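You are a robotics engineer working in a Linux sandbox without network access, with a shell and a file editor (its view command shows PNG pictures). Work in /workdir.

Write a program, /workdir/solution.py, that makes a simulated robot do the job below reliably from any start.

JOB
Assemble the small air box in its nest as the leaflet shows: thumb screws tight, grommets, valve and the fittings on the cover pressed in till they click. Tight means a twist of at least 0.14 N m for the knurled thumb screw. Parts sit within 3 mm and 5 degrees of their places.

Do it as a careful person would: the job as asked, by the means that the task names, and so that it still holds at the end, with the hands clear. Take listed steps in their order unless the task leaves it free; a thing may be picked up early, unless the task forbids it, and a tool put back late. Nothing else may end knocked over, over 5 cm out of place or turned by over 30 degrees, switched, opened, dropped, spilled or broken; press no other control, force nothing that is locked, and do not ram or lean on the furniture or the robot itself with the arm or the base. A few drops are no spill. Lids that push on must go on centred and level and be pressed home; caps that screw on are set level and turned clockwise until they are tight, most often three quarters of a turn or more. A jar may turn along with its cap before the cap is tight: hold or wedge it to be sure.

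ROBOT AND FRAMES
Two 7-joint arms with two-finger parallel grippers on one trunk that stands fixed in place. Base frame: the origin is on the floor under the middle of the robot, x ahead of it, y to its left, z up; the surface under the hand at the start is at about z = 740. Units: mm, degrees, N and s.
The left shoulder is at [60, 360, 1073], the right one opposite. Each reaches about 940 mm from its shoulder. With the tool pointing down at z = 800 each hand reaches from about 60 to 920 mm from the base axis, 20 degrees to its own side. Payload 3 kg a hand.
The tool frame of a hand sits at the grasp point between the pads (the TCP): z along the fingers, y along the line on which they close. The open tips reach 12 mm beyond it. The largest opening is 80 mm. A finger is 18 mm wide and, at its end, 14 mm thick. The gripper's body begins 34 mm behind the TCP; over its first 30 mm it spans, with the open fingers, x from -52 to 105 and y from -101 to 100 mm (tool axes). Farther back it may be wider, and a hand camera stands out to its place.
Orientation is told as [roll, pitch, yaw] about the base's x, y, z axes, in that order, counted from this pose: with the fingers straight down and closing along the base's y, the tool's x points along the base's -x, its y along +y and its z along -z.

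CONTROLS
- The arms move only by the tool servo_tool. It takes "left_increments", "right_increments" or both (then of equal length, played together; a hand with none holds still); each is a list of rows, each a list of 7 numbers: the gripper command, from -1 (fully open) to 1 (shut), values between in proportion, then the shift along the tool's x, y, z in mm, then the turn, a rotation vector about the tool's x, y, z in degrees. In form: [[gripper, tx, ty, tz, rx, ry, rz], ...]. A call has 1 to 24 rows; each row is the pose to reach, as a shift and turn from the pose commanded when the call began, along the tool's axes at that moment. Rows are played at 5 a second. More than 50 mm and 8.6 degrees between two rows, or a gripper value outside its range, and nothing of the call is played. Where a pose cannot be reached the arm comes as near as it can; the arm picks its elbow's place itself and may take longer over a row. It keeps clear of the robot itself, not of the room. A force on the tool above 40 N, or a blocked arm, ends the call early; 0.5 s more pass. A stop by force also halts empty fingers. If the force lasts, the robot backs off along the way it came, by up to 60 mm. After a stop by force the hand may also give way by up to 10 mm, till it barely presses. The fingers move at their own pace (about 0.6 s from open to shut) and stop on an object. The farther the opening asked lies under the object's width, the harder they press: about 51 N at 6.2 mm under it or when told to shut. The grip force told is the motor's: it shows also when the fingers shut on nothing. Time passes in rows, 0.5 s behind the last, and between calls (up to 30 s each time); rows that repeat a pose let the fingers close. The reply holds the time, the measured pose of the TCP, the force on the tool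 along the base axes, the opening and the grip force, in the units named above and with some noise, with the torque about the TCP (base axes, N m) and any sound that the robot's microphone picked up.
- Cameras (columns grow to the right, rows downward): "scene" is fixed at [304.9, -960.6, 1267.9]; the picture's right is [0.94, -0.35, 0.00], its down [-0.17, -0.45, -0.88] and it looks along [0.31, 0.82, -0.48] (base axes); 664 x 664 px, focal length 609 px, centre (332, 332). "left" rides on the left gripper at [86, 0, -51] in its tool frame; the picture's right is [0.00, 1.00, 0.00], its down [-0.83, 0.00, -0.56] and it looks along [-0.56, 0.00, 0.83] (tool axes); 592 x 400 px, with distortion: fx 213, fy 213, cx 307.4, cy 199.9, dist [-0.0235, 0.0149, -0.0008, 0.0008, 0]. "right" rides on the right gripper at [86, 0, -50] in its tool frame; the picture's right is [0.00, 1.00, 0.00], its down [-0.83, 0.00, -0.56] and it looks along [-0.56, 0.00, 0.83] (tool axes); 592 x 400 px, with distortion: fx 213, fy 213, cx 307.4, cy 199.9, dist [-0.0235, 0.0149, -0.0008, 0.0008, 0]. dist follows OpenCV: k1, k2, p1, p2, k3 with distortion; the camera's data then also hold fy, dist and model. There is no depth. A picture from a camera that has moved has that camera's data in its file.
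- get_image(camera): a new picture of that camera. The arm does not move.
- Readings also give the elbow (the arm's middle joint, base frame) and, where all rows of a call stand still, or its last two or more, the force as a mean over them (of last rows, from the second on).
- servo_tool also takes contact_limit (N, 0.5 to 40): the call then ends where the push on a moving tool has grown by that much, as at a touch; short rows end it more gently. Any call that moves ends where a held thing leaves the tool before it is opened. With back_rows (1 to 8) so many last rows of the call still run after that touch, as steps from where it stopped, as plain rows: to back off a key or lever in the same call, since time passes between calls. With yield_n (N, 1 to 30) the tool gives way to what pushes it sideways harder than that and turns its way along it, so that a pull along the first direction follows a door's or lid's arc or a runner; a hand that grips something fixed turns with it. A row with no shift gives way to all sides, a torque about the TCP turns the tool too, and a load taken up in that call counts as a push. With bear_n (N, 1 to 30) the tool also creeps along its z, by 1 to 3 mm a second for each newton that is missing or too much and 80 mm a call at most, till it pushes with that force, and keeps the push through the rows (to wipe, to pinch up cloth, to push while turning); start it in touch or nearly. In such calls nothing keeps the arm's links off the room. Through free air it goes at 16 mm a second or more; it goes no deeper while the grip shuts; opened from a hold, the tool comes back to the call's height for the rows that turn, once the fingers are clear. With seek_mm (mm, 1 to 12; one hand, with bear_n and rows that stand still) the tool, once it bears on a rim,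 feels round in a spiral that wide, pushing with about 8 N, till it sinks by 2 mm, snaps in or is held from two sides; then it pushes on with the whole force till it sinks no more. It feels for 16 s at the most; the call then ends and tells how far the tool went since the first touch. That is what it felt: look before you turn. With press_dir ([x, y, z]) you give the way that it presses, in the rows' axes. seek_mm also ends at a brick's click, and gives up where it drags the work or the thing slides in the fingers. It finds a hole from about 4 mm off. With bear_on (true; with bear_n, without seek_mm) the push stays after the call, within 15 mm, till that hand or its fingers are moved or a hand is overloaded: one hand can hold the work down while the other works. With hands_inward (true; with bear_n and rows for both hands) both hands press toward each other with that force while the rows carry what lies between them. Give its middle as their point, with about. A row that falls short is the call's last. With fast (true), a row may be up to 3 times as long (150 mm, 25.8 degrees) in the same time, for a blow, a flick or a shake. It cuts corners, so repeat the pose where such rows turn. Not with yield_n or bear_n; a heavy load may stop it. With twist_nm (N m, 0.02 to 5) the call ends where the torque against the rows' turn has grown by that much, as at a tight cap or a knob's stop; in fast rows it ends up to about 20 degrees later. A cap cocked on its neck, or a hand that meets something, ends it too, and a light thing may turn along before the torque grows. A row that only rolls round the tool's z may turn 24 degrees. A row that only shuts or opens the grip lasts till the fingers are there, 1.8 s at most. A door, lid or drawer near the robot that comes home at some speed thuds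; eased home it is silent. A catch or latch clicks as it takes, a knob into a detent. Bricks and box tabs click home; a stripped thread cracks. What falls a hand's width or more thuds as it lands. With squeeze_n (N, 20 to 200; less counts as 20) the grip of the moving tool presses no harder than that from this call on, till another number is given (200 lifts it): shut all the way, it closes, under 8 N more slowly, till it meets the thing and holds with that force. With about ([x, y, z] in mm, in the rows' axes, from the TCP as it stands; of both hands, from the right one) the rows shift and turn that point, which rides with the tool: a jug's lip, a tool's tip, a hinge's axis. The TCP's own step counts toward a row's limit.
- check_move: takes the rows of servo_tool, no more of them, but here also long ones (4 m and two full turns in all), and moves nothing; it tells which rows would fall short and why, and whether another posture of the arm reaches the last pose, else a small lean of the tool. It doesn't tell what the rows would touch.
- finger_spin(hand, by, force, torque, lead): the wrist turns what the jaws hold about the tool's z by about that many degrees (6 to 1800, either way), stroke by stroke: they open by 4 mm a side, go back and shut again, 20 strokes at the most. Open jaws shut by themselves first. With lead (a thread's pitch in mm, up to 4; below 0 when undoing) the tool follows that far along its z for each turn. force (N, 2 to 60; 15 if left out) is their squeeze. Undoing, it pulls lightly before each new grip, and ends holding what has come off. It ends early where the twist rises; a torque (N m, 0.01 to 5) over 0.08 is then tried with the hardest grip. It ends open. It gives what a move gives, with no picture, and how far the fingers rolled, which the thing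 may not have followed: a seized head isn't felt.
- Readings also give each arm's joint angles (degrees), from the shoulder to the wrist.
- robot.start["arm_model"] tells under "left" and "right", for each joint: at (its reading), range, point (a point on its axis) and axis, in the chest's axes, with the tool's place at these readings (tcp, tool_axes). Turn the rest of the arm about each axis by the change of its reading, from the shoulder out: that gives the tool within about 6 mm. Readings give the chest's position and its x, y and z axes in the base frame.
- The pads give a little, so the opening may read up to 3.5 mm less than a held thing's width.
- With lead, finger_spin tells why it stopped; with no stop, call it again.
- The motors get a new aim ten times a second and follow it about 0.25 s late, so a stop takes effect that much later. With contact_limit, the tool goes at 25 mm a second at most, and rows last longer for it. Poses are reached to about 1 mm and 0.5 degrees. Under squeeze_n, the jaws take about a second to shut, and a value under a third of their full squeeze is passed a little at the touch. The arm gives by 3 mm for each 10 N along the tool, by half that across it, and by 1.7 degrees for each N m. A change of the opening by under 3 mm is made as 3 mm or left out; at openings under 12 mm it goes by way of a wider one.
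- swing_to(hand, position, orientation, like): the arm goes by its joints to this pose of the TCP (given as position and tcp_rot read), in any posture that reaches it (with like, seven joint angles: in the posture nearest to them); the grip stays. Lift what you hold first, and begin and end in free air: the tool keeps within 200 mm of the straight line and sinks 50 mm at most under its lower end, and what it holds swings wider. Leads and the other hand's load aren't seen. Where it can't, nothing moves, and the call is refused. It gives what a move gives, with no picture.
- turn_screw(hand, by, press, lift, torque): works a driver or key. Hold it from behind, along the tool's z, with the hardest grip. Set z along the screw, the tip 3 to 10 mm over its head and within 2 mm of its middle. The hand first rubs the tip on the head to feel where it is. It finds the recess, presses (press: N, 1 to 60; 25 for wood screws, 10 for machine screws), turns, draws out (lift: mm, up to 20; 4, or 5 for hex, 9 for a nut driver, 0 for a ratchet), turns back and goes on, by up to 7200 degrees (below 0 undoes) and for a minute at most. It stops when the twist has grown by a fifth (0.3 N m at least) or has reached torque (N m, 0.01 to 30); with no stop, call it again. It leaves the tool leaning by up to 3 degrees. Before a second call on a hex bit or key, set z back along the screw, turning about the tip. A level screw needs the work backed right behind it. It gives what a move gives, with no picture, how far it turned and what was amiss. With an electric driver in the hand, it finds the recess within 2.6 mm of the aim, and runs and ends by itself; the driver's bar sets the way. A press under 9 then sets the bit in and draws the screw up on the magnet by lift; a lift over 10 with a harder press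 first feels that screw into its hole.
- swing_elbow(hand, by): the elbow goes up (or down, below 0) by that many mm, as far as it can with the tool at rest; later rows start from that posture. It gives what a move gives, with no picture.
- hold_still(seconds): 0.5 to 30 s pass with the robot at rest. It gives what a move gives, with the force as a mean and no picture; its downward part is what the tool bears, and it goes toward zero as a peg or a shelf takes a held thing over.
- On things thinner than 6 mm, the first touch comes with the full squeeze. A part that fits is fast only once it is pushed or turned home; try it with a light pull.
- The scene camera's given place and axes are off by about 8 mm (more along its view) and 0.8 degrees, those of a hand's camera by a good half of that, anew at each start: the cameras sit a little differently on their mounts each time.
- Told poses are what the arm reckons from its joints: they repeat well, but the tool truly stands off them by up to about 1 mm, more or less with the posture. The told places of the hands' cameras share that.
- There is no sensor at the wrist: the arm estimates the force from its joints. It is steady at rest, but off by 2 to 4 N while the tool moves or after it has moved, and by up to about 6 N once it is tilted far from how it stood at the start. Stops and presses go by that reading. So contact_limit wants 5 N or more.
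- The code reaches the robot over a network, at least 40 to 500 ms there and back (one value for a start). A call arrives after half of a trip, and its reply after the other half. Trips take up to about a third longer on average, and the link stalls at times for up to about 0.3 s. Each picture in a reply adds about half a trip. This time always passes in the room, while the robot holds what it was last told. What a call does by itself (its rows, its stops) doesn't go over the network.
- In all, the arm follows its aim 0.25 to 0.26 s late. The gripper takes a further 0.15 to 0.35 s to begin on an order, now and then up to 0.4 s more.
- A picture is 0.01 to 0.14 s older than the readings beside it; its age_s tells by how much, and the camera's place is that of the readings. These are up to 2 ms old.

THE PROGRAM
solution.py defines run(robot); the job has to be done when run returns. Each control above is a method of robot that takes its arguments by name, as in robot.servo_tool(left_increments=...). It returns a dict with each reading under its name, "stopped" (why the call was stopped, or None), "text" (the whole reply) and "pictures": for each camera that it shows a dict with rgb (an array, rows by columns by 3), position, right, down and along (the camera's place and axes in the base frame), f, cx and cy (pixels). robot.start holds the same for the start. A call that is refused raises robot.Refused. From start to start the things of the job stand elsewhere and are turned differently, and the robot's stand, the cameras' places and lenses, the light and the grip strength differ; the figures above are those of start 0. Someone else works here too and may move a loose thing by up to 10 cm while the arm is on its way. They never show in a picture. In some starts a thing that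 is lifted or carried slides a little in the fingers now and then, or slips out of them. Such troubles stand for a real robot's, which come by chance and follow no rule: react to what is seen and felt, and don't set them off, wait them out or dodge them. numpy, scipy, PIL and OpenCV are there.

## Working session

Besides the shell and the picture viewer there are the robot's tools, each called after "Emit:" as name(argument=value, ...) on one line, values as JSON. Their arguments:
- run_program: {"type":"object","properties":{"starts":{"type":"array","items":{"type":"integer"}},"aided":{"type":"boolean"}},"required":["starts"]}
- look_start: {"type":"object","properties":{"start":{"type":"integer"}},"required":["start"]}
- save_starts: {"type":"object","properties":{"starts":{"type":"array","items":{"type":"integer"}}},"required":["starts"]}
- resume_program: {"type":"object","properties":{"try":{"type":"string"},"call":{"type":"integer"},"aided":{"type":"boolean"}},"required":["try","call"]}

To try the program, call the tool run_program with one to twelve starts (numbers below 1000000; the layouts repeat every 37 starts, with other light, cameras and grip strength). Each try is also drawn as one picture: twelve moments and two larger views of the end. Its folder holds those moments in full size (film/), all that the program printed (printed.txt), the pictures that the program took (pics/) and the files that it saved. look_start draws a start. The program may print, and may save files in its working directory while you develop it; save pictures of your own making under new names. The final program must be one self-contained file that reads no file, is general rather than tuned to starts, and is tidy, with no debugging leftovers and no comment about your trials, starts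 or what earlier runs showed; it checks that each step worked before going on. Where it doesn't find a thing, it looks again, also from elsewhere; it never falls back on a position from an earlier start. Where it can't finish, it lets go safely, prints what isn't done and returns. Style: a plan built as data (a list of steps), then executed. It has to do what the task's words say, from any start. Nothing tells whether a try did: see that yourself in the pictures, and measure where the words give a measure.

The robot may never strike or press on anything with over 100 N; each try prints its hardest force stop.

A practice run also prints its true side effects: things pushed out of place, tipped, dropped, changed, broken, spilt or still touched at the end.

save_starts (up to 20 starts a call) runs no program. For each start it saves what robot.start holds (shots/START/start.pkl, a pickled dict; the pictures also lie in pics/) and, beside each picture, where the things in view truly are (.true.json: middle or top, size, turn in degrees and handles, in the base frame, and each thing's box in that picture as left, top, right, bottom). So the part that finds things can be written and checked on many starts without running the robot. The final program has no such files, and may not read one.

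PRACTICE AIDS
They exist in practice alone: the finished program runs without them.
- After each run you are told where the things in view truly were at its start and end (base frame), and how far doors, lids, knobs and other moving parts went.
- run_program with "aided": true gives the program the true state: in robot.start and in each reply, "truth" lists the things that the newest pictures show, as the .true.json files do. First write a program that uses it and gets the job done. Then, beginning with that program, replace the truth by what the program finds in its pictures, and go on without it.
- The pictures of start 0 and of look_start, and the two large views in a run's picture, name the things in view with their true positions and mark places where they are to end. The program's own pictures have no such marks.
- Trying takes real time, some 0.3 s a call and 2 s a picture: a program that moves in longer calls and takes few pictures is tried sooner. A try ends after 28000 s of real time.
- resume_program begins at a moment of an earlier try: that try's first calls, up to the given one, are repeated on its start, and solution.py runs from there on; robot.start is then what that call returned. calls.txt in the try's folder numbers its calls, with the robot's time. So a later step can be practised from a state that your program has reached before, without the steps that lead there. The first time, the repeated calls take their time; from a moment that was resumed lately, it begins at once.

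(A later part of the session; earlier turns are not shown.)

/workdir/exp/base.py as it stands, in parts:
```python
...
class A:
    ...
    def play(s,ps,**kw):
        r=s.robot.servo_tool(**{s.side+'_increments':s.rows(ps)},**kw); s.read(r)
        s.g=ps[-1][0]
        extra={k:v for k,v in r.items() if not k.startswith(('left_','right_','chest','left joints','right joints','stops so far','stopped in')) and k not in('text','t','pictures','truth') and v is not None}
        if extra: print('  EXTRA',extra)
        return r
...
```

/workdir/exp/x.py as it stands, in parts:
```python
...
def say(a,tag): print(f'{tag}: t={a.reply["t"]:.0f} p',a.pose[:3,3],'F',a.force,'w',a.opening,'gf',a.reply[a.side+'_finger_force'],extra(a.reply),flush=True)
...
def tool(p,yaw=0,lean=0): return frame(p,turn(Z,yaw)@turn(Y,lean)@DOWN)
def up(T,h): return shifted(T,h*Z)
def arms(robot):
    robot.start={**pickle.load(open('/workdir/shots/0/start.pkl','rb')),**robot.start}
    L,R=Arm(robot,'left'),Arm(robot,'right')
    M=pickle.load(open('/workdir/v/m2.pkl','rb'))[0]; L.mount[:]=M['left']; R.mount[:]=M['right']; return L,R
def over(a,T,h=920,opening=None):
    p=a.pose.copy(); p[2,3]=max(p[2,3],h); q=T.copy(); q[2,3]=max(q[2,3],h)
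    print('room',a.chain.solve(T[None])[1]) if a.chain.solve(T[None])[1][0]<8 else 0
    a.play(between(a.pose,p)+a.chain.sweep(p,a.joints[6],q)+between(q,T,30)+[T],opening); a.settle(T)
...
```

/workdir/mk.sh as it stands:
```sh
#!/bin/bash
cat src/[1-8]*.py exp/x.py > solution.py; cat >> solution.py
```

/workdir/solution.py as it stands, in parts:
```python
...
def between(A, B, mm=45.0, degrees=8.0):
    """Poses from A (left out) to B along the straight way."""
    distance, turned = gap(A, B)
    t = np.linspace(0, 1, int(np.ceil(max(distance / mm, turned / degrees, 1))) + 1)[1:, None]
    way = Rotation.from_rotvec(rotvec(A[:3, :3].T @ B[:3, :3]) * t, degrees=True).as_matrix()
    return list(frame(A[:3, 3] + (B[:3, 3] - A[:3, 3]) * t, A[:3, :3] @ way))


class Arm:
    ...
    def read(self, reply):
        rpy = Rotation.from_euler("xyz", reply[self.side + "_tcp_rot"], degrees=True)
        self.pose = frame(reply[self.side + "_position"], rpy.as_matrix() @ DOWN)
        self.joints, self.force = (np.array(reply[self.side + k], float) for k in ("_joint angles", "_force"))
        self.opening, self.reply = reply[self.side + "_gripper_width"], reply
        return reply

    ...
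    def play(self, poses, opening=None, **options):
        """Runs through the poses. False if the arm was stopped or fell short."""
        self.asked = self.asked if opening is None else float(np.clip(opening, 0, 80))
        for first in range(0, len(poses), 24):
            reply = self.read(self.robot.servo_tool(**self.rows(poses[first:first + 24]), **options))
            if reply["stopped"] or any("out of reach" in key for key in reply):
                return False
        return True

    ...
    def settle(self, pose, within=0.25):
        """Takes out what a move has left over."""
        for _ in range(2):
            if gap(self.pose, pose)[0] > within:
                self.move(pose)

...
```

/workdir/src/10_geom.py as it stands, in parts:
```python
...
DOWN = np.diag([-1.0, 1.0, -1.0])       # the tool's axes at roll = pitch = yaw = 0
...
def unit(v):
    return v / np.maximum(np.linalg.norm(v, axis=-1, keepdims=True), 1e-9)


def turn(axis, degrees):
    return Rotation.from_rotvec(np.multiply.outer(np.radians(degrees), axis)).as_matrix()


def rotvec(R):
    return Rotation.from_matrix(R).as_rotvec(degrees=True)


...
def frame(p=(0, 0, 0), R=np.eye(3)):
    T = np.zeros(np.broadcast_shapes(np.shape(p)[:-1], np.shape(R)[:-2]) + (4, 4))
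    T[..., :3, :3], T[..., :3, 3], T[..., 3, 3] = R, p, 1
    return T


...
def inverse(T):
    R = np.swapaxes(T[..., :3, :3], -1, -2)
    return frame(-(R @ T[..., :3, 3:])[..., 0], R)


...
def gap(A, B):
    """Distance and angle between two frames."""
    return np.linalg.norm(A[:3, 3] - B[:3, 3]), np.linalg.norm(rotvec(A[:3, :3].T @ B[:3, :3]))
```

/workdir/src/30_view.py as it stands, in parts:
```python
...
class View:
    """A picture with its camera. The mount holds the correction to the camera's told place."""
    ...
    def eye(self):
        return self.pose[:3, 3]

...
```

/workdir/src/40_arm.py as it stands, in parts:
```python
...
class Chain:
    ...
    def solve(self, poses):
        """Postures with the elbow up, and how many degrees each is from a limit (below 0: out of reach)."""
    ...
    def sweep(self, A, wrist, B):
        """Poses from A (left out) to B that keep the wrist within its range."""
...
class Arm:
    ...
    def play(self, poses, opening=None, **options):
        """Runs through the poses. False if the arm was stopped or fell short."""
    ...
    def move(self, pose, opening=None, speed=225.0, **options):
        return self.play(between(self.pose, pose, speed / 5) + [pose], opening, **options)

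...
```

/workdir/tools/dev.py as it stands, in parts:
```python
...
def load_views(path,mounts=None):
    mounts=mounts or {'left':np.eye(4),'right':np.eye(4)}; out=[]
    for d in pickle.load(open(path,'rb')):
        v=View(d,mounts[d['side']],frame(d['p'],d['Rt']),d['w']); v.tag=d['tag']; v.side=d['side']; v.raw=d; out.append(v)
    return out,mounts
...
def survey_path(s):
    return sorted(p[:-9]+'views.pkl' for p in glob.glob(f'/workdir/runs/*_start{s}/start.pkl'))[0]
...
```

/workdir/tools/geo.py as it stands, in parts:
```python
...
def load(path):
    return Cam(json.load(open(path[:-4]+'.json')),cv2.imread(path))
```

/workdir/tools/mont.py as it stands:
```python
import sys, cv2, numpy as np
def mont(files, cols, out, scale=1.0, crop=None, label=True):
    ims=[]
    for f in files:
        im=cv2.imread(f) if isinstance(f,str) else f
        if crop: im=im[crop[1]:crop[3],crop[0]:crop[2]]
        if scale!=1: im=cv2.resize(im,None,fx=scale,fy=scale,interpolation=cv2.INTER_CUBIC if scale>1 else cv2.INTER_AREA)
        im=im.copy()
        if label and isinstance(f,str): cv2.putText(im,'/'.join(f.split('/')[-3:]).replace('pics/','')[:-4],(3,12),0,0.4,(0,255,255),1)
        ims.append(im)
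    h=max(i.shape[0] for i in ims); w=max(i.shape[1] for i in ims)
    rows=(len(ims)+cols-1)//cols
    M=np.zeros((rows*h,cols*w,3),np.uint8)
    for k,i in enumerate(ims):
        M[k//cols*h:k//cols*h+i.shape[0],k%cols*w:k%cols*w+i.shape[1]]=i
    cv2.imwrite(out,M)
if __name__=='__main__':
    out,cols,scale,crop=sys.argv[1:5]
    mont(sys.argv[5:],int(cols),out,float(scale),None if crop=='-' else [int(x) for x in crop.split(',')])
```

View /workdir/v/b.png

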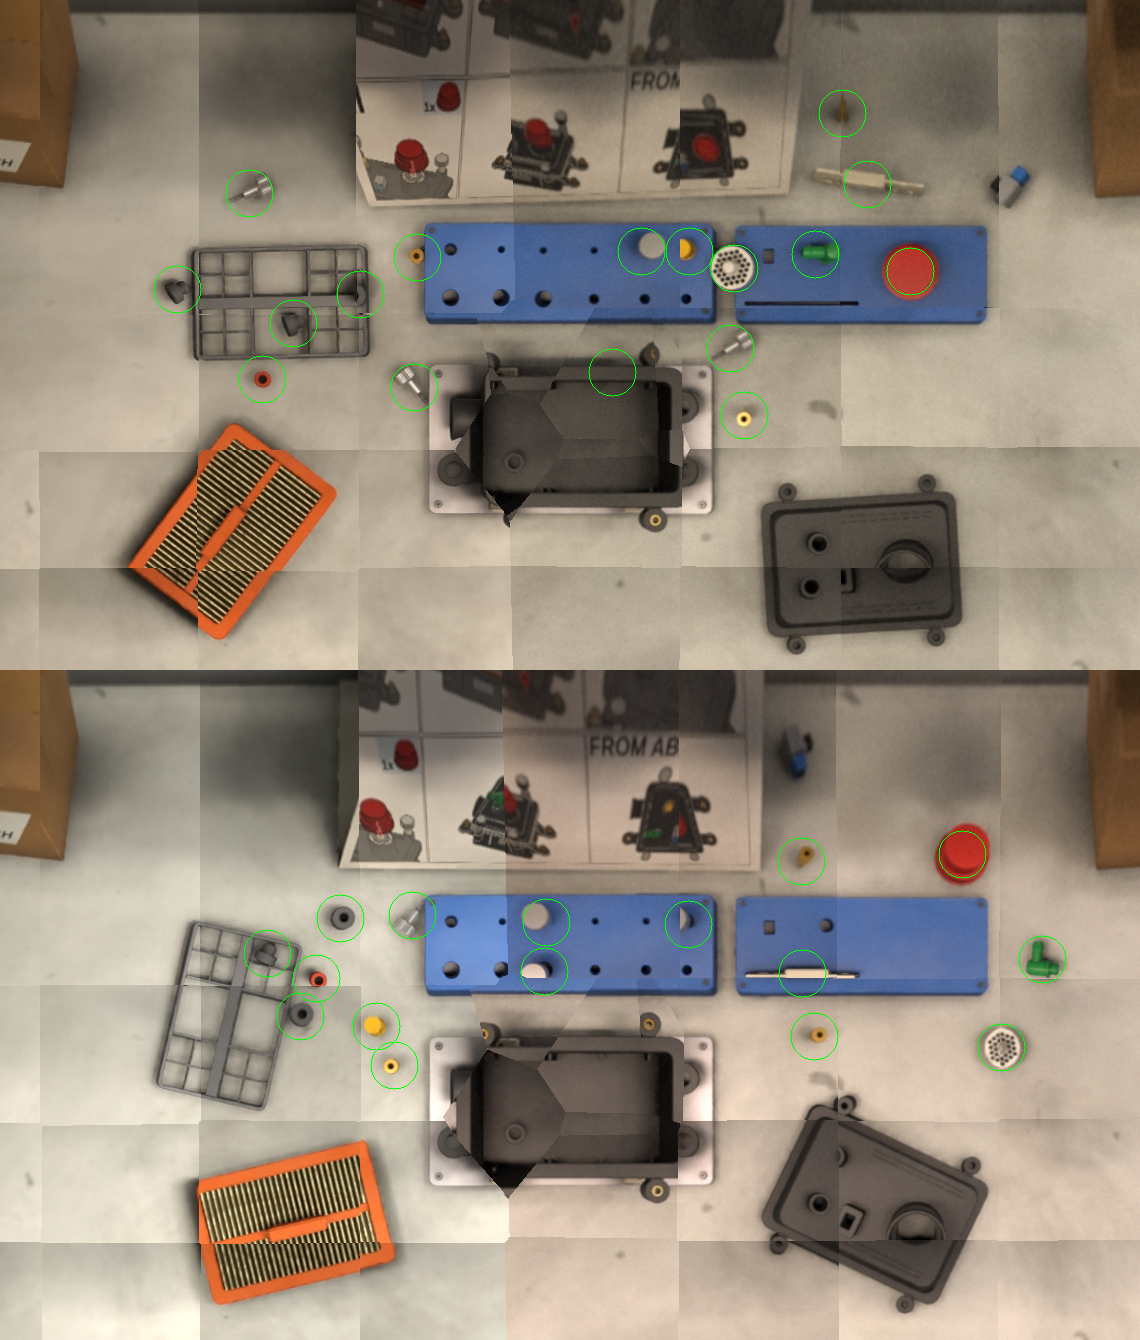

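```bash
cd /workdir && export OMP_NUM_THREADS=1 OPENBLAS_NUM_THREADS=1; python3 - <<'EOF'
import sys; sys.path.insert(0,'/workdir/tools')
from dev import *
st=pickle.load(open('shots/0/start.pkl','rb'))
for k,v in st['arm_model']['left'].items(): print(k,v)
ims=[]
for s in (0,25):
    st=pickle.load(open(f'shots/{s}/start.pkl','rb')); ims.append(st['pictures']['scene']['rgb'][...,::-1].copy())
mont(ims,2,'v/b.png',1)
EOF
ls runs runs/015_start0 runs/015_start0/film | tr '\n' ' ' | cut -c1-1500
```

```text
at [10.4, -4.32, 5.49, 120.99, 0.44, 63.24, 15.68]
range [[-164.0, 164.0], [-99.0, 99.0], [-164.0, 164.0], [6.0, 174.0], [-164.0, 164.0], [-33.0, 179.0], [-209.0, 119.0]]
point [[60.0, 360.0, 0.0], [60.0, 360.0, 0.0], [36.6, 364.3, 315.1], [115.7, 341.7, 321.3], [481.5, 238.4, 222.5], [481.5, 238.4, 222.5], [566.4, 214.6, 115.6]]
axis [[0.0, 0.0, -1.0], [0.1806, 0.9836, 0.0], [0.0741, -0.0136, -0.9972], [0.2736, 0.9618, 0.0072], [-0.8602, 0.2414, 0.4491], [0.2703, 0.9628, 0.0004], [-0.0013, 0.0, 1.0]]
slides [False, False, False, False, False, False, False]
tcp [566.5, 214.6, 15.6]
tool_axes [[-1.0, 0.0001, -0.0013], [0.0001, 1.0, 0.0], [0.0013, 0.0, -1.0]]
runs: 003_start6 004_start0 005_start0 006_start0 006_start37 007_start0 008_start0 009_start0 010_start0 011_start0 012_start0 013_start0 014_start0 015_start0 016_start0 017_start0 018_start0 018_start1 018_start2 018_start3 019_start10 019_start11 019_start12 019_start13 019_start14 019_start15 019_start4 019_start5 019_start6 019_start7 019_start8 019_start9 020_start16 020_start17 020_start18 020_start19 020_start20 020_start21 020_start22 020_start23 020_start24 020_start25 020_start26 021_start27 021_start28 021_start29 021_start30 021_start31 021_start32 021_start33 021_start34 021_start35 021_start36  runs/015_start0: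 calls.txt film film.png pics printed.txt solution.py views.pkl  runs/015_start0/film: 00_303s.png 01_322s.png 02_339s.png 03_419s.png 04_481s.png 05_507s.png 06_534s.png 07_563s.png 08_594s.png 09_628s.png 10_661s.png 11_675s.png 
```

```bash
cd /workdir && python3 tools/mont.py v/c.png 2 1 - runs/018_start1/film/0[27]*.png runs/018_start1/film/1[01]*.png; python3 -c "
import cv2;print(cv2.imread('v/c.png').shape)"
```

```text
(800, 1280, 3)
```

View /workdir/v/b.png

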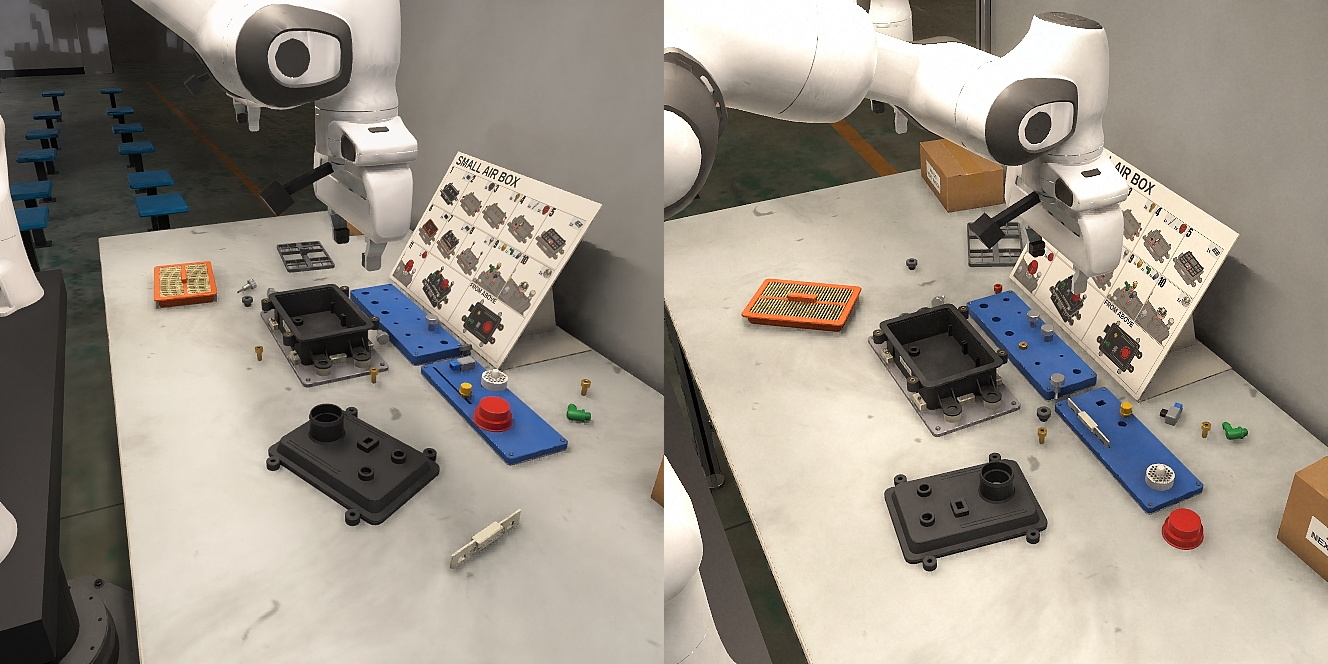

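View /workdir/v/c.png

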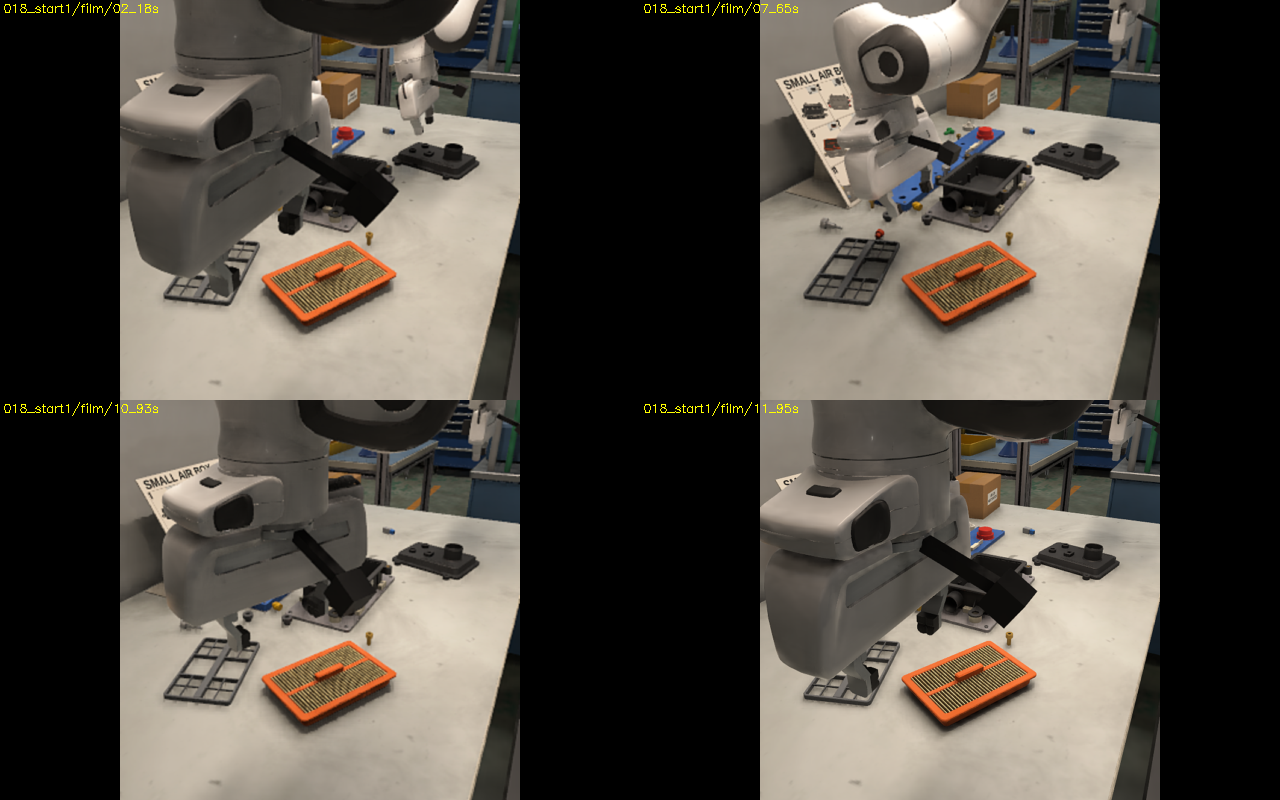

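```bash
cd /workdir && grep -l "lean" runs/00*/solution.py; for r in 007 008; do echo == $r; tail -25 runs/${r}_start0/solution.py | cut -c1-220; tail -22 runs/${r}_start0/printed.txt | cut -c1-200; done
```

```text
runs/009_start0/solution.py
== 007
def save(): pickle.dump(PICS,open('views.pkl','wb'))
def gw(w): return 1-w/40.
def run(robot):
    L=A(robot,'left'); R=A(robot,'right')
    L.go([450,450,1050])
    for tgt in ([420,-100,900],[500,-20,880],[500,-20,885],[502,-20,885],[502.7,-20,885],[502.7,-19.3,885],[400,-60,850]):
        r=R.go(tgt,rpy(0,0,0),hold=0); s=[R.p-tgt]
        for i in range(3):
            R.read(robot.hold_still(seconds=0.5)); s.append(R.p-tgt)
        print(tgt,*s,r['right_tcp_rot'],R.r['right_tcp_rot'],R.F)
    R.go(g=gw(22),hold=4); print('w',R.w)
    for name,Rr,z in [('down',rpy(0,0,0),765)]+[('camup%d'%a,rpy(0,a,0),800) for a in (40,50,60,70)]+[('camdown%d'%a,rpy(0,-a,0),800) for a in (20,28,36,45)]+[('roll%d'%a,rpy(a,0,0),810) for a in (20,30,40)]:
        R.go([400,-60,850],Rr); R.go([400,-60,z])
        r=R.go([400,-60,735],step=4,hold=0,contact_limit=6)
        print(name,R.p,R.F,R.T*1000,r['stopped'])
        R.go([400,-60,850])
    R.go([400,-60,850],rpy(0,0,0)); R.go(g=1,hold=4); print('w',R.w); R.pic('fing'); R.go([400,-60,765]);  r=R.go([400,-60,735],step=2,hold=0,contact_limit=6); print(R.p,R.F); print(r['text'])
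    R.go([400,-60,850])
    for w in (4,8,12,14,20,30,50,80):
        R.go(g=gw(w),hold=4); print(w,R.w); R.pic('fing')
    R.go([420,-60,900],Rot.from_euler('z',90,degrees=True).as_matrix()@rpy(0,-56,0),g=-1)
    Rc=R.p+R.R@[86,0,-50]
    for yaw in (0,-35,-90):
        L.go([420,30,Rc[2]-45],rpy(0,0,yaw),g=gw(40)) if False else None
    save()
chest position: [-0.1, -0.2, 1073.0]
chest axes: [[1.0, 0.0, 0.0], [0.0, 1.0, 0.0], [0.0, 0.0, 1.0]]
stops so far: 2, the hardest at 40 N
stopped in row 9 (right hand): the force on the tool changed by as much as was asked; the commanded pose now lies on the row's line, as far along as the tool got
  EXTRA {'stops so far': '2, the hardest at 40 N'}
  EXTRA {'stops so far': '2, the hardest at 40 N'}
4 4.0
  EXTRA {'stops so far': '2, the hardest at 40 N'}
8 8.0
  EXTRA {'stops so far': '2, the hardest at 40 N'}
12 12.0
  EXTRA {'stops so far': '2, the hardest at 40 N'}
14 15.0
  EXTRA {'stops so far': '2, the hardest at 40 N'}
20 20.0
  EXTRA {'stops so far': '2, the hardest at 40 N'}
30 30.0
  EXTRA {'stops so far': '2, the hardest at 40 N'}
50 50.0
  EXTRA {'stops so far': '2, the hardest at 40 N'}
80 80.0
  EXTRA {'stops so far': '2, the hardest at 40 N'}
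== 008
    a.go([a.p[0],a.p[1],zt]); first=True
    for y in yaws:
        Rr=rpy(0,0,y)
        for o in offs:
            p=np.array([t[0],t[1],z])+Rr[:,0]*o
            if first: a.go([p[0],p[1],zt],Rr); first=False
            if abs(Rot.from_matrix(a.R.T@Rr).magnitude())>0.2: a.go([a.p[0],a.p[1],max(z,825)],hold=0); a.go([p[0],p[1],max(z,825)],Rr,hold=0)
            a.go(p,Rr); a.pic(t[2])
def run(robot):
    L=A(robot,'left'); R=A(robot,'right')
    L.go([450,450,1050])
    orbit(R,(620,-70,'housing'),870,(0,-90),(-40,60),900); orbit(R,(620,-70,'housing'),870,(0,90,180),(-40,60),900)
    orbit(R,(755,-330,'fit'),805,(180,90,0,-90))
    orbit(R,(786,-248,'sensor'),800,(-60,0,90))
    orbit(R,(850,-410,'elbow'),800,(90,0,-70))
    orbit(R,(625,-568,'baffle'),790,(-74,16,106))
    orbit(R,(539,-384,'cover'),850,(206,116,26,-64),(-40,60),880)
    orbit(R,(491,-80,'bush'),822,(0,),(0,))
    R.go([450,-450,1050],rpy(0,0,0))
    orbit(L,(537,190,'screw'),790,(0,-90,-170),zt=900)
    orbit(L,(620,135,'valve'),822,(-170,-90,0))
    orbit(L,(417,272,'filter'),830,(84,-6,-96,-186),(-40,60))
    orbit(L,(715,354,'grid'),810,(-187,-97,-7,83),(-40,60))
    orbit(L,(740,0,'tray'),850,(0,-90),(-40,60),880)
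    save()
```

```bash
cd /workdir && ./mk.sh <<'EOF'
def run(robot):
    L,R=arms(robot)
    L.play(L.chain.sweep(L.pose,L.joints[6],tool((380,480,1000))))
    for p,yaw,leans in (((370,-60),-90,(50,60,70,80)),((370,-60),90,(-30,-36,-45,-60)),((480,-190),180,(40,50,60,70)),((480,-190),0,(-30,-40))):
        for a in leans:
            T=tool((*p,860),yaw,a); print('room',R.chain.solve(up(T,-100)[None]))
            ok=R.play(R.chain.sweep(R.pose,R.joints[6],T)+[T],22)
            if not ok: say(R,'short'); continue
            R.move(up(T,-125),speed=12,contact_limit=6); say(R,f'yaw{yaw} lean{a}'); print(R.joints,R.reply['right_ft_torque'])
            R.move(T)
EOF
```

```text
(no output)
```

Emit:
run_program(starts=[0])

```text
start 0: the program ran to its end; ended at 163 s after 52 calls; force stops 0; side effects: none; picture: runs/022_start0/film.png
truly, at the start (base frame, mm): water baffle middle [625.0, -568.0, 751.0], turned -74.0 degrees; support grid middle [715.0, 354.0, 744.0], turned -97.0 degrees; small filter element middle [417.0, 272.0, 758.0], turned -96.0 degrees; small air box cover middle [539.0, -384.0, 769.0], turned 116.0 degrees; brass bush middle [491.0, -80.0, 752.0], turned 118.0 degrees; brass bush middle [933.0, -365.0, 752.0], turned 106.0 degrees; brass bush middle [645.0, -215.0, 752.0], turned 102.0 degrees; flow straightener middle [809.0, -306.0, 766.0], turned -20.0 degrees; mounting grommet middle [715.0, 353.0, 758.0], turned -49.0 degrees; mounting grommet middle [523.0, 140.0, 749.0], turned 106.0 degrees; mounting grommet middle [818.0, -208.0, 759.0], turned 173.0 degrees; knurled thumb screw middle [592.0, 156.0, 748.0], turned -2.0 degrees; knurled thumb screw middle [537.0, 214.0, 748.0], turned 150.0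 degrees; knurled thumb screw middle [715.0, -87.0, 751.0], turned 80.0 degrees; knurled thumb screw middle [798.0, -122.0, 765.0], turned -90.0 degrees; drain valve middle [625.0, 108.0, 749.0], turned -91.0 degrees
truly, at the end (base frame, mm): water baffle middle [625.0, -568.0, 751.0], turned -74.0 degrees; support grid middle [715.0, 354.0, 744.0], turned -97.0 degrees; small filter element middle [417.0, 272.0, 758.0], turned -96.0 degrees; small air box cover middle [539.0, -384.0, 769.0], turned 116.0 degrees; brass bush middle [491.0, -80.0, 752.0], turned 118.0 degrees; brass bush middle [933.0, -365.0, 752.0], turned 106.0 degrees; brass bush middle [645.0, -215.0, 752.0], turned 102.0 degrees; flow straightener middle [809.0, -306.0, 766.0], turned -20.0 degrees; mounting grommet middle [715.0, 353.0, 758.0], turned -49.0 degrees; mounting grommet middle [523.0, 140.0, 749.0], turned 106.0 degrees; mounting grommet middle [818.0, -208.0, 759.0], turned 173.0 degrees; knurled thumb screw middle [592.0, 156.0, 748.0], turned -2.0 degrees; knurled thumb screw middle [537.0, 214.0, 748.0], turned 150.0 degrees; knurled thumb screw middle [715.0, -87.0, 751.0], turned 80.0 degrees; knurled thumb screw middle [798.0, -122.0, 765.0], turned -90.0 degrees; drain valve middle [625.0, 108.0, 749.0], turned -91.0 degrees
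  1.5 -2.2] w 22.1 gf 0.1 {'stopped': "stopped in row 4 (right hand): the force on the tool changed by as much as was asked; the commanded pose now lies on the row's line, as far along as the tool got"}
[  18.6   20.5   10.3  149.2  112.5   51.5 -170.2] [0.08, -0.17, -0.05]
room (array([[  51.9,   42.6,  -16.4,  152.4,   20.6,  -46.5, -156. ]]), array([-13.5]))
yaw180 lean40: t=124 p [ 478.6 -188.4  757. ] F [-0.3  0.4  1.3] w 22.1 gf 0.0 {'right hand out of reach, approached as far as the arm can': 'row 20 (row 20: joint 2, 7 at its end (1 is at the shoulder); short by 4.0 mm and 1.0 degrees)'}
[ 130.2   99.   -57.2  144.6  140.6   42.6 -208.6] [-0.13, 0.07, 0.03]
room (array([[  58.9,   51.4,  -20. ,  150.6,   25.3,  -57.7, -149.8]]), array([-24.7]))
yaw180 lean50: t=129 p [ 479.  -188.5  844. ] F [-1.2  0.1  1.4] w 22.1 gf 0.0 {'right hand out of reach, approached as far as the arm can': 'row 8 (row 8: joint 2, 7 at its end (1 is at the shoulder); short by 4.0 mm and 1.0 degrees)'}
[ 136.7   98.9  -63.1  151.6  139.5   39.5 -209. ] [-0.21, -0.07, 0.04]
room (array([[  68.7,   61.9,  -25. ,  147.9,   32.2,  -64.7, -141.1]]), array([-31.7]))
short: t=131 p [ 479.6 -188.9  860. ] F [-0.2  0.3 -0.3] w 22.1 gf 0.1 {'right hand out of reach, approached as far as the arm can': "row 1 (row 1: the arm would meet the robot's body; short by 1.0 mm and 4.0 degrees)"}
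room (array([[  83. ,   75.5,  -31.4,  145. ,   42.5,  -64.3, -128.8]]), array([-31.3]))
short: t=132 p [ 479.6 -188.9  859.9] F [-0.2  0.3 -0.3] w 22.1 gf 0.1 {'right hand out of reach, approached as far as the arm can': 'row 1 (row 1: joint 2, 7 at its end (1 is at the shoulder); short by 0.0 mm and 6.0 degrees)'}
room (array([[ 47.1,  35.3, -14.9, 152.8,  16.5, -32.7,  20.8]]), array([0.3]))
yaw0 lean-30: t=149 p [ 480.2 -190.6  755.3] F [-0.3 -0.8  1.5] w 22.1 gf 0.3 {'stopped': "stopped in row 23 (right hand): the force on the tool changed by as much as was asked; the commanded pose now lies on the row's line, as far along as the tool got"}
[ 85.1  46.4 -44.6 133.8 145.8  10.9 -89.2] [-0.21, 0.21, 0.03]
room (array([[ 51.9,  42.6, -16.4, 152.4,  20.6, -46.5,  24. ]]), array([-13.5]))
yaw0 lean-40: t=162 p [ 479.5 -189.3  764. ] F [-1.4 -0.9  2.4] w 22.1 gf 0.0 {'stopped': "stopped in row 19 (right hand): the force on the tool changed by as much as was asked; the commanded pose now lies on the row's line, as far along as the tool got"}
[105.7  63.7 -55.9 138.5 153.2  20.4 -76.1] [-0.1, 0.05, 0.08]
```

```bash
cd /workdir && cut -c1-170 runs/022_start0/printed.txt | head -30
```

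```text
room (array([[-43.1,  71.6,  59.6, 154.7,  16.5, -20.8,  66. ]]), array([12.2]))
yaw-90 lean50: t=17 p [370.8 -60.1 754.7] F [-1.5 -0.5 -1. ] w 22.1 gf 0.0 {'stopped': "stopped in row 23 (right hand): the force on the tool changed by as much as was as
[ 22.2  26.7  10.9 144.4 115.5  41.1   8.5] [0.18, 0.06, -0.14]
room (array([[ -6. ,  33.7,  31.7, 144.4, 110.7,  42.1,  -0.6]]), array([29.6]))
yaw-90 lean60: t=30 p [370.2 -60.7 762.7] F [-2.3  2.1 -1.4] w 22.1 gf 0.1 {'stopped': "stopped in row 20 (right hand): the force on the tool changed by as much as was as
[ 18.   28.1   9.8 145.9 113.9  53.2   4.4] [0.02, -0.03, -0.14]
room (array([[-10.6,  38.7,  30.7, 143.9, 105.8,  51.7,  -3.9]]), array([30.1]))
yaw-90 lean70: t=41 p [369.8 -60.  773.4] F [-1.9  1.5 -0.4] w 22.1 gf 0.1 {'stopped': "stopped in row 14 (right hand): the force on the tool changed by as much as was as
[ 14.1  30.4   9.  146.4 111.   64.3   2. ] [-0.07, -0.04, -0.25]
room (array([[-14.9,  45.1,  29.7, 142. ,  99.7,  60.2,  -6.4]]), array([32.]))
yaw-90 lean80: t=52 p [370.3 -60.3 783.2] F [-2.6  1.1 -1.2] w 22.1 gf 0.1 {'stopped': "stopped in row 11 (right hand): the force on the tool changed by as much as was as
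[ 10.3  34.2   8.4 145.5 107.4  75.1  -1. ] [0.0, -0.07, -0.37]
room (array([[-15. ,  41.3,  43.6, 154.7,  -4.1, -17.4, -67.9]]), array([15.6]))
yaw90 lean-30: t=71 p [369.4 -59.8 755.3] F [-0.2 -0.2  0.2] w 22.1 gf 0.1 {'stopped': "stopped in row 23 (right hand): the force on the tool changed by as much as was as
[  29.2   25.4   14.4  140.9  110.2   17.5 -157. ] [-0.12, 0.09, -0.1]
room (array([[-24.4,  49.5,  50. , 155.2,   1. , -20. , -80.2]]), array([13.]))
yaw90 lean-36: t=84 p [369.1 -60.4 756.1] F [-0.5  1.3  0.6] w 22.1 gf 0.0 {'stopped': "stopped in row 22 (right hand): the force on the tool changed by as much as was as
[  27.4   25.    13.4  142.1  114.3   23.7 -162.8] [-0.26, 0.04, 0.14]
room (array([[ -36.9,   63.6,   57. ,  155.2,   10.3,  -21.3, -101.3]]), array([11.7]))
yaw90 lean-45: t=96 p [369.8 -59.5 772.3] F [ 0.4  1.3 -0.8] w 22.1 gf 0.1 {'stopped': "stopped in row 14 (right hand): the force on the tool changed by as much as was as
[  23.9   22.4   12.6  145.2  114.4   34.  -166.5] [-0.16, 0.17, 0.05]
room (array([[  -5.8,   33.6,   31.6,  144.4,  110.7,   42.2, -180.6]]), array([28.4]))
yaw90 lean-60: t=106 p [370.1 -60.5 798.9] F [-1.5  1.5 -2.2] w 22.1 gf 0.1 {'stopped': "stopped in row 4 (right hand): the force on the tool changed by as much as was as
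[  18.6   20.5   10.3  149.2  112.5   51.5 -170.2] [0.08, -0.17, -0.05]
room (array([[  51.9,   42.6,  -16.4,  152.4,   20.6,  -46.5, -156. ]]), array([-13.5]))
yaw180 lean40: t=124 p [ 478.6 -188.4  757. ] F [-0.3  0.4  1.3] w 22.1 gf 0.0 {'right hand out of reach, approached as far as the arm can': 'row 20 (row 20: joint 2, 7 a
[ 130.2   99.   -57.2  144.6  140.6   42.6 -208.6] [-0.13, 0.07, 0.03]
room (array([[  58.9,   51.4,  -20. ,  150.6,   25.3,  -57.7, -149.8]]), array([-24.7]))
yaw180 lean50: t=129 p [ 479.  -188.5  844. ] F [-1.2  0.1  1.4] w 22.1 gf 0.0 {'right hand out of reach, approached as far as the arm can': 'row 8 (row 8: joint 2, 7 at 
[ 136.7   98.9  -63.1  151.6  139.5   39.5 -209. ] [-0.21, -0.07, 0.04]
```

```bash
cd /workdir
cat > src/40_arm.py <<'EOF'

# ---------------------------------------------------------------------- arms

class Chain:
    """An arm with its elbow up. A posture is the forearm's bearing and dip and the three angles of the wrist."""

    def __init__(self, start, side):
        model = start["arm_model"][side]
        points, axes, tcp = (np.array(model[key]) for key in ("point", "axis", "tcp"))
        self.shoulder = start["chest position"] + points[1] @ start["chest axes"]
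        self.upper, self.fore = np.linalg.norm(points[3] - points[[1, 4]], axis=1)
        self.crank = np.degrees(np.arcsin(np.linalg.norm(np.cross(unit(points[4] - points[3]), axes[4]))))
        self.length, self.offset = abs((tcp - points[5]) @ axes[6]), np.linalg.norm(np.cross(tcp - points[5], axes[6]))
        self.rolls = np.sort(np.sign(axes[6] @ model["tool_axes"][2]) * np.array(model["range"][6]))

    def solve(self, poses):
        """The postures for tool poses, and about how many degrees each is from a limit (below 0: out of reach)."""
        along = poses[:, :3, 2]
        hub = poses[:, :3, 3] - self.length * along - self.shoulder
        out = unit(hub * (1, 1, 0))
        for _ in range(14):
            wrist = hub - self.offset * out
            span = np.linalg.norm(wrist, axis=1)
            corner = np.arccos(np.clip((span ** 2 + self.fore ** 2 - self.upper ** 2) / (2 * span * self.fore), -1, 1))
            bearing = np.arctan2(wrist[:, 1], wrist[:, 0])
            dip = corner - np.arcsin(wrist[:, 2] / span) + np.radians(self.crank)
            forearm = np.c_[np.cos(dip) * np.cos(bearing), np.cos(dip) * np.sin(bearing), -np.sin(dip)]
            out = unit(out + 0.7 * unit(forearm - along * np.sum(forearm * along, 1, keepdims=True)))
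        bearing, dip = np.degrees([bearing, dip])
        R = turn(Y, -90 - dip) @ turn(Z, -bearing) @ poses[:, :3, :3]
        twist, bend, roll = np.degrees([np.arctan2(R[:, 1, 2], R[:, 0, 2]), np.arccos(R[:, 2, 2].clip(-1, 1)),
                                        np.arctan2(R[:, 2, 1], -R[:, 2, 0])])
        roll = (roll - self.rolls.mean() + 180) % 360 + self.rolls.mean() - 180
        room = np.min([roll - self.rolls[0] - 3, self.rolls[1] - 3 - roll, 130 - abs(twist), bend - 8, 160 - bend,
                       (self.upper + self.fore - 3 - span) / 2, (span - 220) / 2], axis=0)
        return np.c_[bearing, dip, twist, bend, roll], room

    def sweep(self, A, B):
        """Poses from A (left out) to B along the straight way, with the wrist's joints turning evenly."""
        a, b = self.solve(np.array([A, B]))[0]
        for count in itertools.count(int(gap(A, B)[0] / 45) + 1):
            t = np.linspace(0, 1, count + 1)[:, None]
            bearing, dip, twist, bend, roll = (a + (b - a) * t).T
            R = turn(Z, bearing) @ turn(Y, 90 + dip) @ turn(Z, twist) @ turn(Y, bend) @ turn(Z, roll)
            if np.linalg.norm(rotvec(R[1:] @ np.swapaxes(R[:-1], 1, 2)), axis=1).max() < 8 and abs(b - a).max() < 10 * count:
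                return list(frame(A[:3, 3] + (B[:3, 3] - A[:3, 3]) * t, R)[1:])


def between(A, B, mm=45.0, degrees=8.0):
    """Poses from A (left out) to B along the straight way."""
    distance, turned = gap(A, B)
    t = np.linspace(0, 1, int(np.ceil(max(distance / mm, turned / degrees, 1))) + 1)[1:, None]
    way = Rotation.from_rotvec(rotvec(A[:3, :3].T @ B[:3, :3]) * t, degrees=True).as_matrix()
    return list(frame(A[:3, 3] + (B[:3, 3] - A[:3, 3]) * t, A[:3, :3] @ way))


class Arm:
    def __init__(self, robot, side):
        self.robot, self.side, self.chain = robot, side, Chain(robot.start, side)
        self.mount = np.eye(4)
        self.read(robot.start)
        self.asked = self.opening

    def read(self, reply):
        rpy = Rotation.from_euler("xyz", reply[self.side + "_tcp_rot"], degrees=True)
        self.pose = frame(reply[self.side + "_position"], rpy.as_matrix() @ DOWN)
        self.joints, self.force = (np.array(reply[self.side + k], float) for k in ("_joint angles", "_force"))
        self.opening, self.reply = reply[self.side + "_gripper_width"], reply
        return reply

    def rows(self, poses):
        steps = inverse(self.pose) @ np.array(poses)
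        rows = np.c_[np.full(len(steps), 1 - self.asked / 40), steps[:, :3, 3], rotvec(steps[:, :3, :3])]
        return {self.side + "_increments": rows.tolist()}

    def play(self, poses, opening=None, **options):
        """Runs through the poses. False if the arm was stopped or fell short."""
        self.asked = self.asked if opening is None else float(np.clip(opening, 0, 80))
        for first in range(0, len(poses), 24):
            reply = self.read(self.robot.servo_tool(**self.rows(poses[first:first + 24]), **options))
            if reply["stopped"] or any("out of reach" in key for key in reply):
                return False
        return True

    def move(self, pose, opening=None, speed=225.0, **options):
        return self.play(between(self.pose, pose, speed / 5) + [pose], opening, **options)

    def settle(self, pose, within=0.25):
        """Takes out what a move has left over."""
        for _ in range(2):
            if gap(self.pose, pose)[0] > within:
                self.move(pose)

    def jaws(self, opening, **options):
        self.play([self.pose], opening, **options)

    def look(self):
        picture = self.robot.get_image(camera=self.side)["pictures"][self.side]
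        return View(picture, self.mount, self.pose, self.opening)
EOF
export OMP_NUM_THREADS=1 OPENBLAS_NUM_THREADS=1; python3 - <<'EOF'
import sys; sys.path.insert(0,'/workdir/tools')
from dev import *
np.set_printoptions(precision=0)
st=pickle.load(open('shots/0/start.pkl','rb')); C={s:Chain(st,s) for s in('left','right')}
print(vars(C['left']),vars(C['right']))
tool=lambda p,yaw=0,lean=0: frame(p,turn(Z,yaw)@turn(Y,lean)@DOWN)
for p,y,l in (((370,-60,755),-90,50),((370,-60,783),-90,80),((370,-60,755),90,-30),((370,-60,799),90,-60),((480,-190,757),180,40)): print(C['right'].solve(tool(p,y,l)[None]))
V,M=load_views(survey_path(0))
for v in V[::3]: q,r=C[v.side].solve(v.tool[None]); print(v.side,v.tool[:3,3],v.raw['q'],q[0],r)
T=np.array([tool((700,-300,760),y,l) for y in range(0,360,5) for l in range(-30,40)]); t=time.time(); C['right'].solve(T); print(len(T),time.time()-t)
for x in range(300,1000,50): print(x,[int(C['right'].solve(tool((x,-360,760),0,-l)[None])[1][0]) for l in range(-40,60,10)])
EOF
```

```text
{'shoulder': array([  60.,  360., 1073.]), 'upper': np.float64(326.60537350141686), 'fore': np.float64(392.7365147271132), 'crank': np.float64(12.116695656668632), 'length': np.float64(207.0105), 'offset': np.float64(88.01016078922082), 'rolls': array([-119.,  209.])} {'shoulder': array([  60., -360., 1073.]), 'upper': np.float64(326.6198248728941), 'fore': np.float64(392.7501241247417), 'crank': np.float64(12.122407242930652), 'length': np.float64(207.0176), 'offset': np.float64(88.03638630990945), 'rolls': array([-209.,  119.])}
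(array([[ 34.,  81., 117.,  45.,  10.]]), array([13.]))
(array([[ 20.,  90., 110.,  80.,   0.]]), array([20.]))
(array([[  44.,   76.,  110.,   22., -153.]]), array([14.]))
(array([[  29.,   80.,  113.,   55., -169.]]), array([17.]))
(array([[  23.,   76., -147.,   27.,  -12.]]), array([-17.]))
right [ 440. -560.  874.] [-12.   7. -14. 141.  -7.  46. -20.] [-26.  58.  -9.  46. -19.] [38.]
right [ 806. -560.  896.] [-12.  53.  -6.  63.   5.  64. -17.] [-15.  26.  -0.  64. -15.] [16.]
right [ 560. -400.  874.] [  1.  17.  -6. 126.   0.  52.  -5.] [-4. 52. -2. 53. -3.] [45.]
right [ 560. -240.  874.] [ 10.  19.   3. 123.   3.  54.  11.] [13. 52.  4. 54. 10.] [46.]
right [806. -79. 895.] [20. 62.  1. 47. -2. 71. 21.] [21. 19. -0. 71. 21.] [4.]
right [440. -80. 875.] [ 24.  12.  10. 134.   8.  47.  28.] [34. 56. 11. 47. 26.] [39.]
right [577. -36. 886.] [ 15.  27.  20. 112. -27.  46. -68.] [ 34.  48. -15.  44. -75.] [36.]
left [559. 560. 874.] [ -6.  22. -15. 118.   1.  54. -21.] [21. 50.  6. 54. 16.] [46.]
left [805. 400. 895.] [ 2. 47. -8. 75.  6. 58. -6.] [ 3. 31.  0. 58.  3.] [29.]
left [440. 400. 874.] [  7.   1. -13. 149.  -2.  45.  -4.] [ 6. 60.  2. 45.  4.] [37.]
left [680. 240. 875.] [13. 36. -3. 94.  5. 65.  8.] [-10.  40.  -3.  65.  -9.] [57.]
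left [680.  81. 874.] [24. 44. -2. 80.  7. 70. 19.] [-23.  34.  -6.  69. -20.] [37.]
left [593. -36. 885.] [ 38.  32.  -4. 101.  16.  47.  84.] [-35.  44. -14.  46. -86.] [30.]
left [569. -45. 886.] [   7.   33.   34.  111.  -35.   36. -138.] [-39.  50.   6.  31. 156.] [23.]
5040 0.0163576602935791
300 [38, 26, 12, -4, -50, -19, -49, -49, -49, -48]
350 [43, 31, 17, 2, -50, -1, -49, -49, -49, -49]
400 [48, 36, 22, 7, -50, -49, -49, -49, -49, -49]
450 [54, 41, 27, 12, -2, -1, -8, -49, -49, -49]
500 [59, 46, 32, 17, 2, -6, -49, -49, -49, -49]
550 [65, 51, 37, 22, 7, -7, -49, -49, -49, -49]
600 [51, 57, 43, 28, 12, -2, -49, -41, -49, -49]
650 [26, 46, 49, 33, 18, 2, -7, -49, -49, -49]
700 [1, 21, 40, 40, 24, 8, -7, -49, -49, -49]
750 [-22, -3, 16, 35, 31, 15, 0, -49, -6, -49]
800 [-47, -28, -8, 10, 27, 22, 6, -4, -36, -49]
850 [-72, -52, -33, -14, 3, 18, 14, -1, -49, -7]
900 [-97, -77, -58, -39, -21, -5, 6, 8, -49, -49]
950 [-122, -102, -83, -64, -46, -30, -17, -7, -2, -2]
```

```bash
cd /workdir && python3 - <<'EOF'
import re
p='src/40_arm.py'; s=open(p).read()
a=s.index("        out = unit(hub * (1, 1, 0))"); b=s.index("        roll = (roll - self.rolls.mean()")
s=s[:a]+'''        out = unit(hub * (1, 1, 0))
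        for _ in range(10):
            wrist = hub - self.offset * out
            span, bearing = np.linalg.norm(wrist, axis=1), np.arctan2(wrist[:, 1], wrist[:, 0])
            corner = np.arccos(np.clip((span ** 2 + self.fore ** 2 - self.upper ** 2) / (2 * span * self.fore), -1, 1))
            dip = corner - np.arcsin(wrist[:, 2] / span) + np.radians(self.crank)
            forearm = np.c_[np.cos(dip) * np.cos(bearing), np.cos(dip) * np.sin(bearing), -np.sin(dip)]
            out = forearm + out * (self.offset * np.cos(dip) / np.hypot(wrist[:, 0], wrist[:, 1]))[:, None]
            out = unit(out - along * np.sum(out * along, 1, keepdims=True))
        bearing, dip, hinge = np.degrees(bearing), np.degrees(dip), np.cross(out, along)[:, None]
        before, after = (hinge @ turn(Z, bearing) @ turn(Y, 90 + dip))[:, 0], (hinge @ poses[:, :3, :3])[:, 0]
        twist, bend, roll = np.degrees([np.arctan2(-before[:, 0], before[:, 1]),
                                        np.arctan2(np.sum(forearm * out, 1), np.sum(forearm * along, 1)),
                                        np.arctan2(after[:, 0], after[:, 1])])
'''+s[b:]
s=s.replace("bend - 8, 160 - bend","bend - abs(twist) / 9, 160 - bend")
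open(p,'w').write(s)
EOF
export OMP_NUM_THREADS=1 OPENBLAS_NUM_THREADS=1; python3 - <<'EOF'
import sys; sys.path.insert(0,'/workdir/tools')
from dev import *
np.set_printoptions(precision=0)
st=pickle.load(open('shots/0/start.pkl','rb')); C={s:Chain(st,s) for s in('left','right')}
tool=lambda p,yaw=0,lean=0: frame(p,turn(Z,yaw)@turn(Y,lean)@DOWN)
for p,y,l in (((370,-60,755),-90,50),((370,-60,783),-90,80),((370,-60,755),90,-30),((370,-60,799),90,-60),((480,-190,757),180,40)): print(C['right'].solve(tool(p,y,l)[None]))
for x in range(300,1000,50): print(x,[int(C['right'].solve(tool((x,-360,760),0,-l)[None])[1][0]) for l in range(-40,60,10)])
rng=np.random.default_rng(0); T=np.array([frame((rng.uniform(300,950),rng.uniform(-600,200),rng.uniform(750,950)),turn(Z,rng.uniform(0,360))@turn(Y,rng.uniform(-80,80))@DOWN) for _ in range(5000)])
q,r=C['right'].solve(T); R=turn(Z,q[:,0])@turn(Y,90+q[:,1])@turn(Z,q[:,2])@turn(Y,q[:,3])@turn(Z,q[:,4]); e=np.linalg.norm(rotvec(R@np.swapaxes(T[:,:3,:3],1,2)),axis=1); print((r>0).mean(),np.percentile(e[r>0],[50,99,100])*100)
EOF
```

```text
(array([[ 34.,  81., 117.,  45.,  10.]]), array([13.]))
(array([[ 20.,  90., 110.,  80.,   0.]]), array([20.]))
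(array([[  44.,   76.,  110.,   22., -153.]]), array([10.]))
(array([[  29.,   80.,  113.,   55., -169.]]), array([17.]))
(array([[  23.,   76., -147.,   27.,  -12.]]), array([-17.]))
300 [46, 31, 12, -4, 7, -49, -49, -49, -49, -49]
350 [51, 39, 25, 10, 13, -49, -49, -49, -49, -49]
400 [56, 44, 30, 15, 18, 5, -49, -49, -49, -49]
450 [62, 49, 35, 20, 5, 10, -49, -49, -49, -49]
500 [67, 54, 40, 25, 10, 16, -49, -49, -49, -49]
550 [73, 59, 45, 30, 15, 0, 8, -49, -49, -49]
600 [51, 65, 51, 36, 20, 5, 13, -49, -49, -49]
650 [26, 46, 57, 41, 26, 10, -49, -37, -49, -49]
700 [1, 21, 40, 48, 32, 16, 0, 11, -49, -49]
750 [-22, -3, 16, 35, 39, 23, 7, 20, -49, -49]
800 [-47, -28, -8, 10, 27, 30, 14, -1, 12, -49]
850 [-72, -52, -33, -14, 3, 18, 22, 6, -7, -48]
900 [-97, -77, -58, -39, -21, -5, 6, 16, 0, -15]
950 [-122, -102, -83, -64, -46, -30, -17, -7, -2, -1]
0.561 [  0.   1. 540.]
```

```bash
cd /workdir && python3 - <<'EOF'
p='src/40_arm.py'; s=open(p).read()
s=s.replace("(self.upper + self.fore - 3 - span) / 2, (span - 220) / 2], axis=0)","(self.upper + self.fore - 3 - span) / 2, (span - 220) / 2,\n                       90 - 30 * np.linalg.norm(hub - self.offset * out - wrist, axis=1)], axis=0)")
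open(p,'w').write(s)
EOF
export OMP_NUM_THREADS=1 OPENBLAS_NUM_THREADS=1; python3 - <<'EOF'
import sys; sys.path.insert(0,'/workdir/tools')
from dev import *
np.set_printoptions(precision=0)
st=pickle.load(open('shots/0/start.pkl','rb')); C={s:Chain(st,s) for s in('left','right')}
tool=lambda p,yaw=0,lean=0: frame(p,turn(Z,yaw)@turn(Y,lean)@DOWN)
for x in range(300,1000,50): print(x,[max(-9,int(C['right'].solve(tool((x,-360,760),0,-l)[None])[1][0])) for l in range(-40,60,10)])
rng=np.random.default_rng(0); T=np.array([frame((rng.uniform(300,950),rng.uniform(-600,200),rng.uniform(750,950)),turn(Z,rng.uniform(0,360))@turn(Y,rng.uniform(-80,80))@DOWN) for _ in range(5000)])
q,r=C['right'].solve(T); R=turn(Z,q[:,0])@turn(Y,90+q[:,1])@turn(Z,q[:,2])@turn(Y,q[:,3])@turn(Z,q[:,4]); e=np.linalg.norm(rotvec(R@np.swapaxes(T[:,:3,:3],1,2)),axis=1); print((r>0).mean(),np.percentile(e[r>0],[50,99,100])*100)
EOF
```

```text
300 [46, 31, 12, -4, -9, -9, -9, -9, -9, -9]
350 [51, 39, 25, 10, -9, -9, -9, -9, -9, -9]
400 [56, 44, 30, 15, -9, -9, -9, -9, -9, -9]
450 [62, 49, 35, 20, 5, -9, -9, -9, -9, -9]
500 [67, 54, 40, 25, 10, -9, -9, -9, -9, -9]
550 [73, 59, 45, 30, 15, 0, -9, -9, -9, -9]
600 [51, 65, 51, 36, 20, 5, -9, -9, -9, -9]
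650 [26, 46, 57, 41, 26, 10, -9, -9, -9, -9]
700 [1, 21, 40, 48, 32, 16, 0, -9, -9, -9]
750 [-9, -3, 16, 35, 39, 23, 7, -9, -9, -9]
800 [-9, -9, -8, 10, 27, 30, 14, -1, -9, -9]
850 [-9, -9, -9, -9, 3, 18, 22, 6, -9, -9]
900 [-9, -9, -9, -9, -9, -5, 6, 16, 0, -9]
950 [-9, -9, -9, -9, -9, -9, -9, -7, -2, -1]
0.5576 [0. 0. 8.]
```

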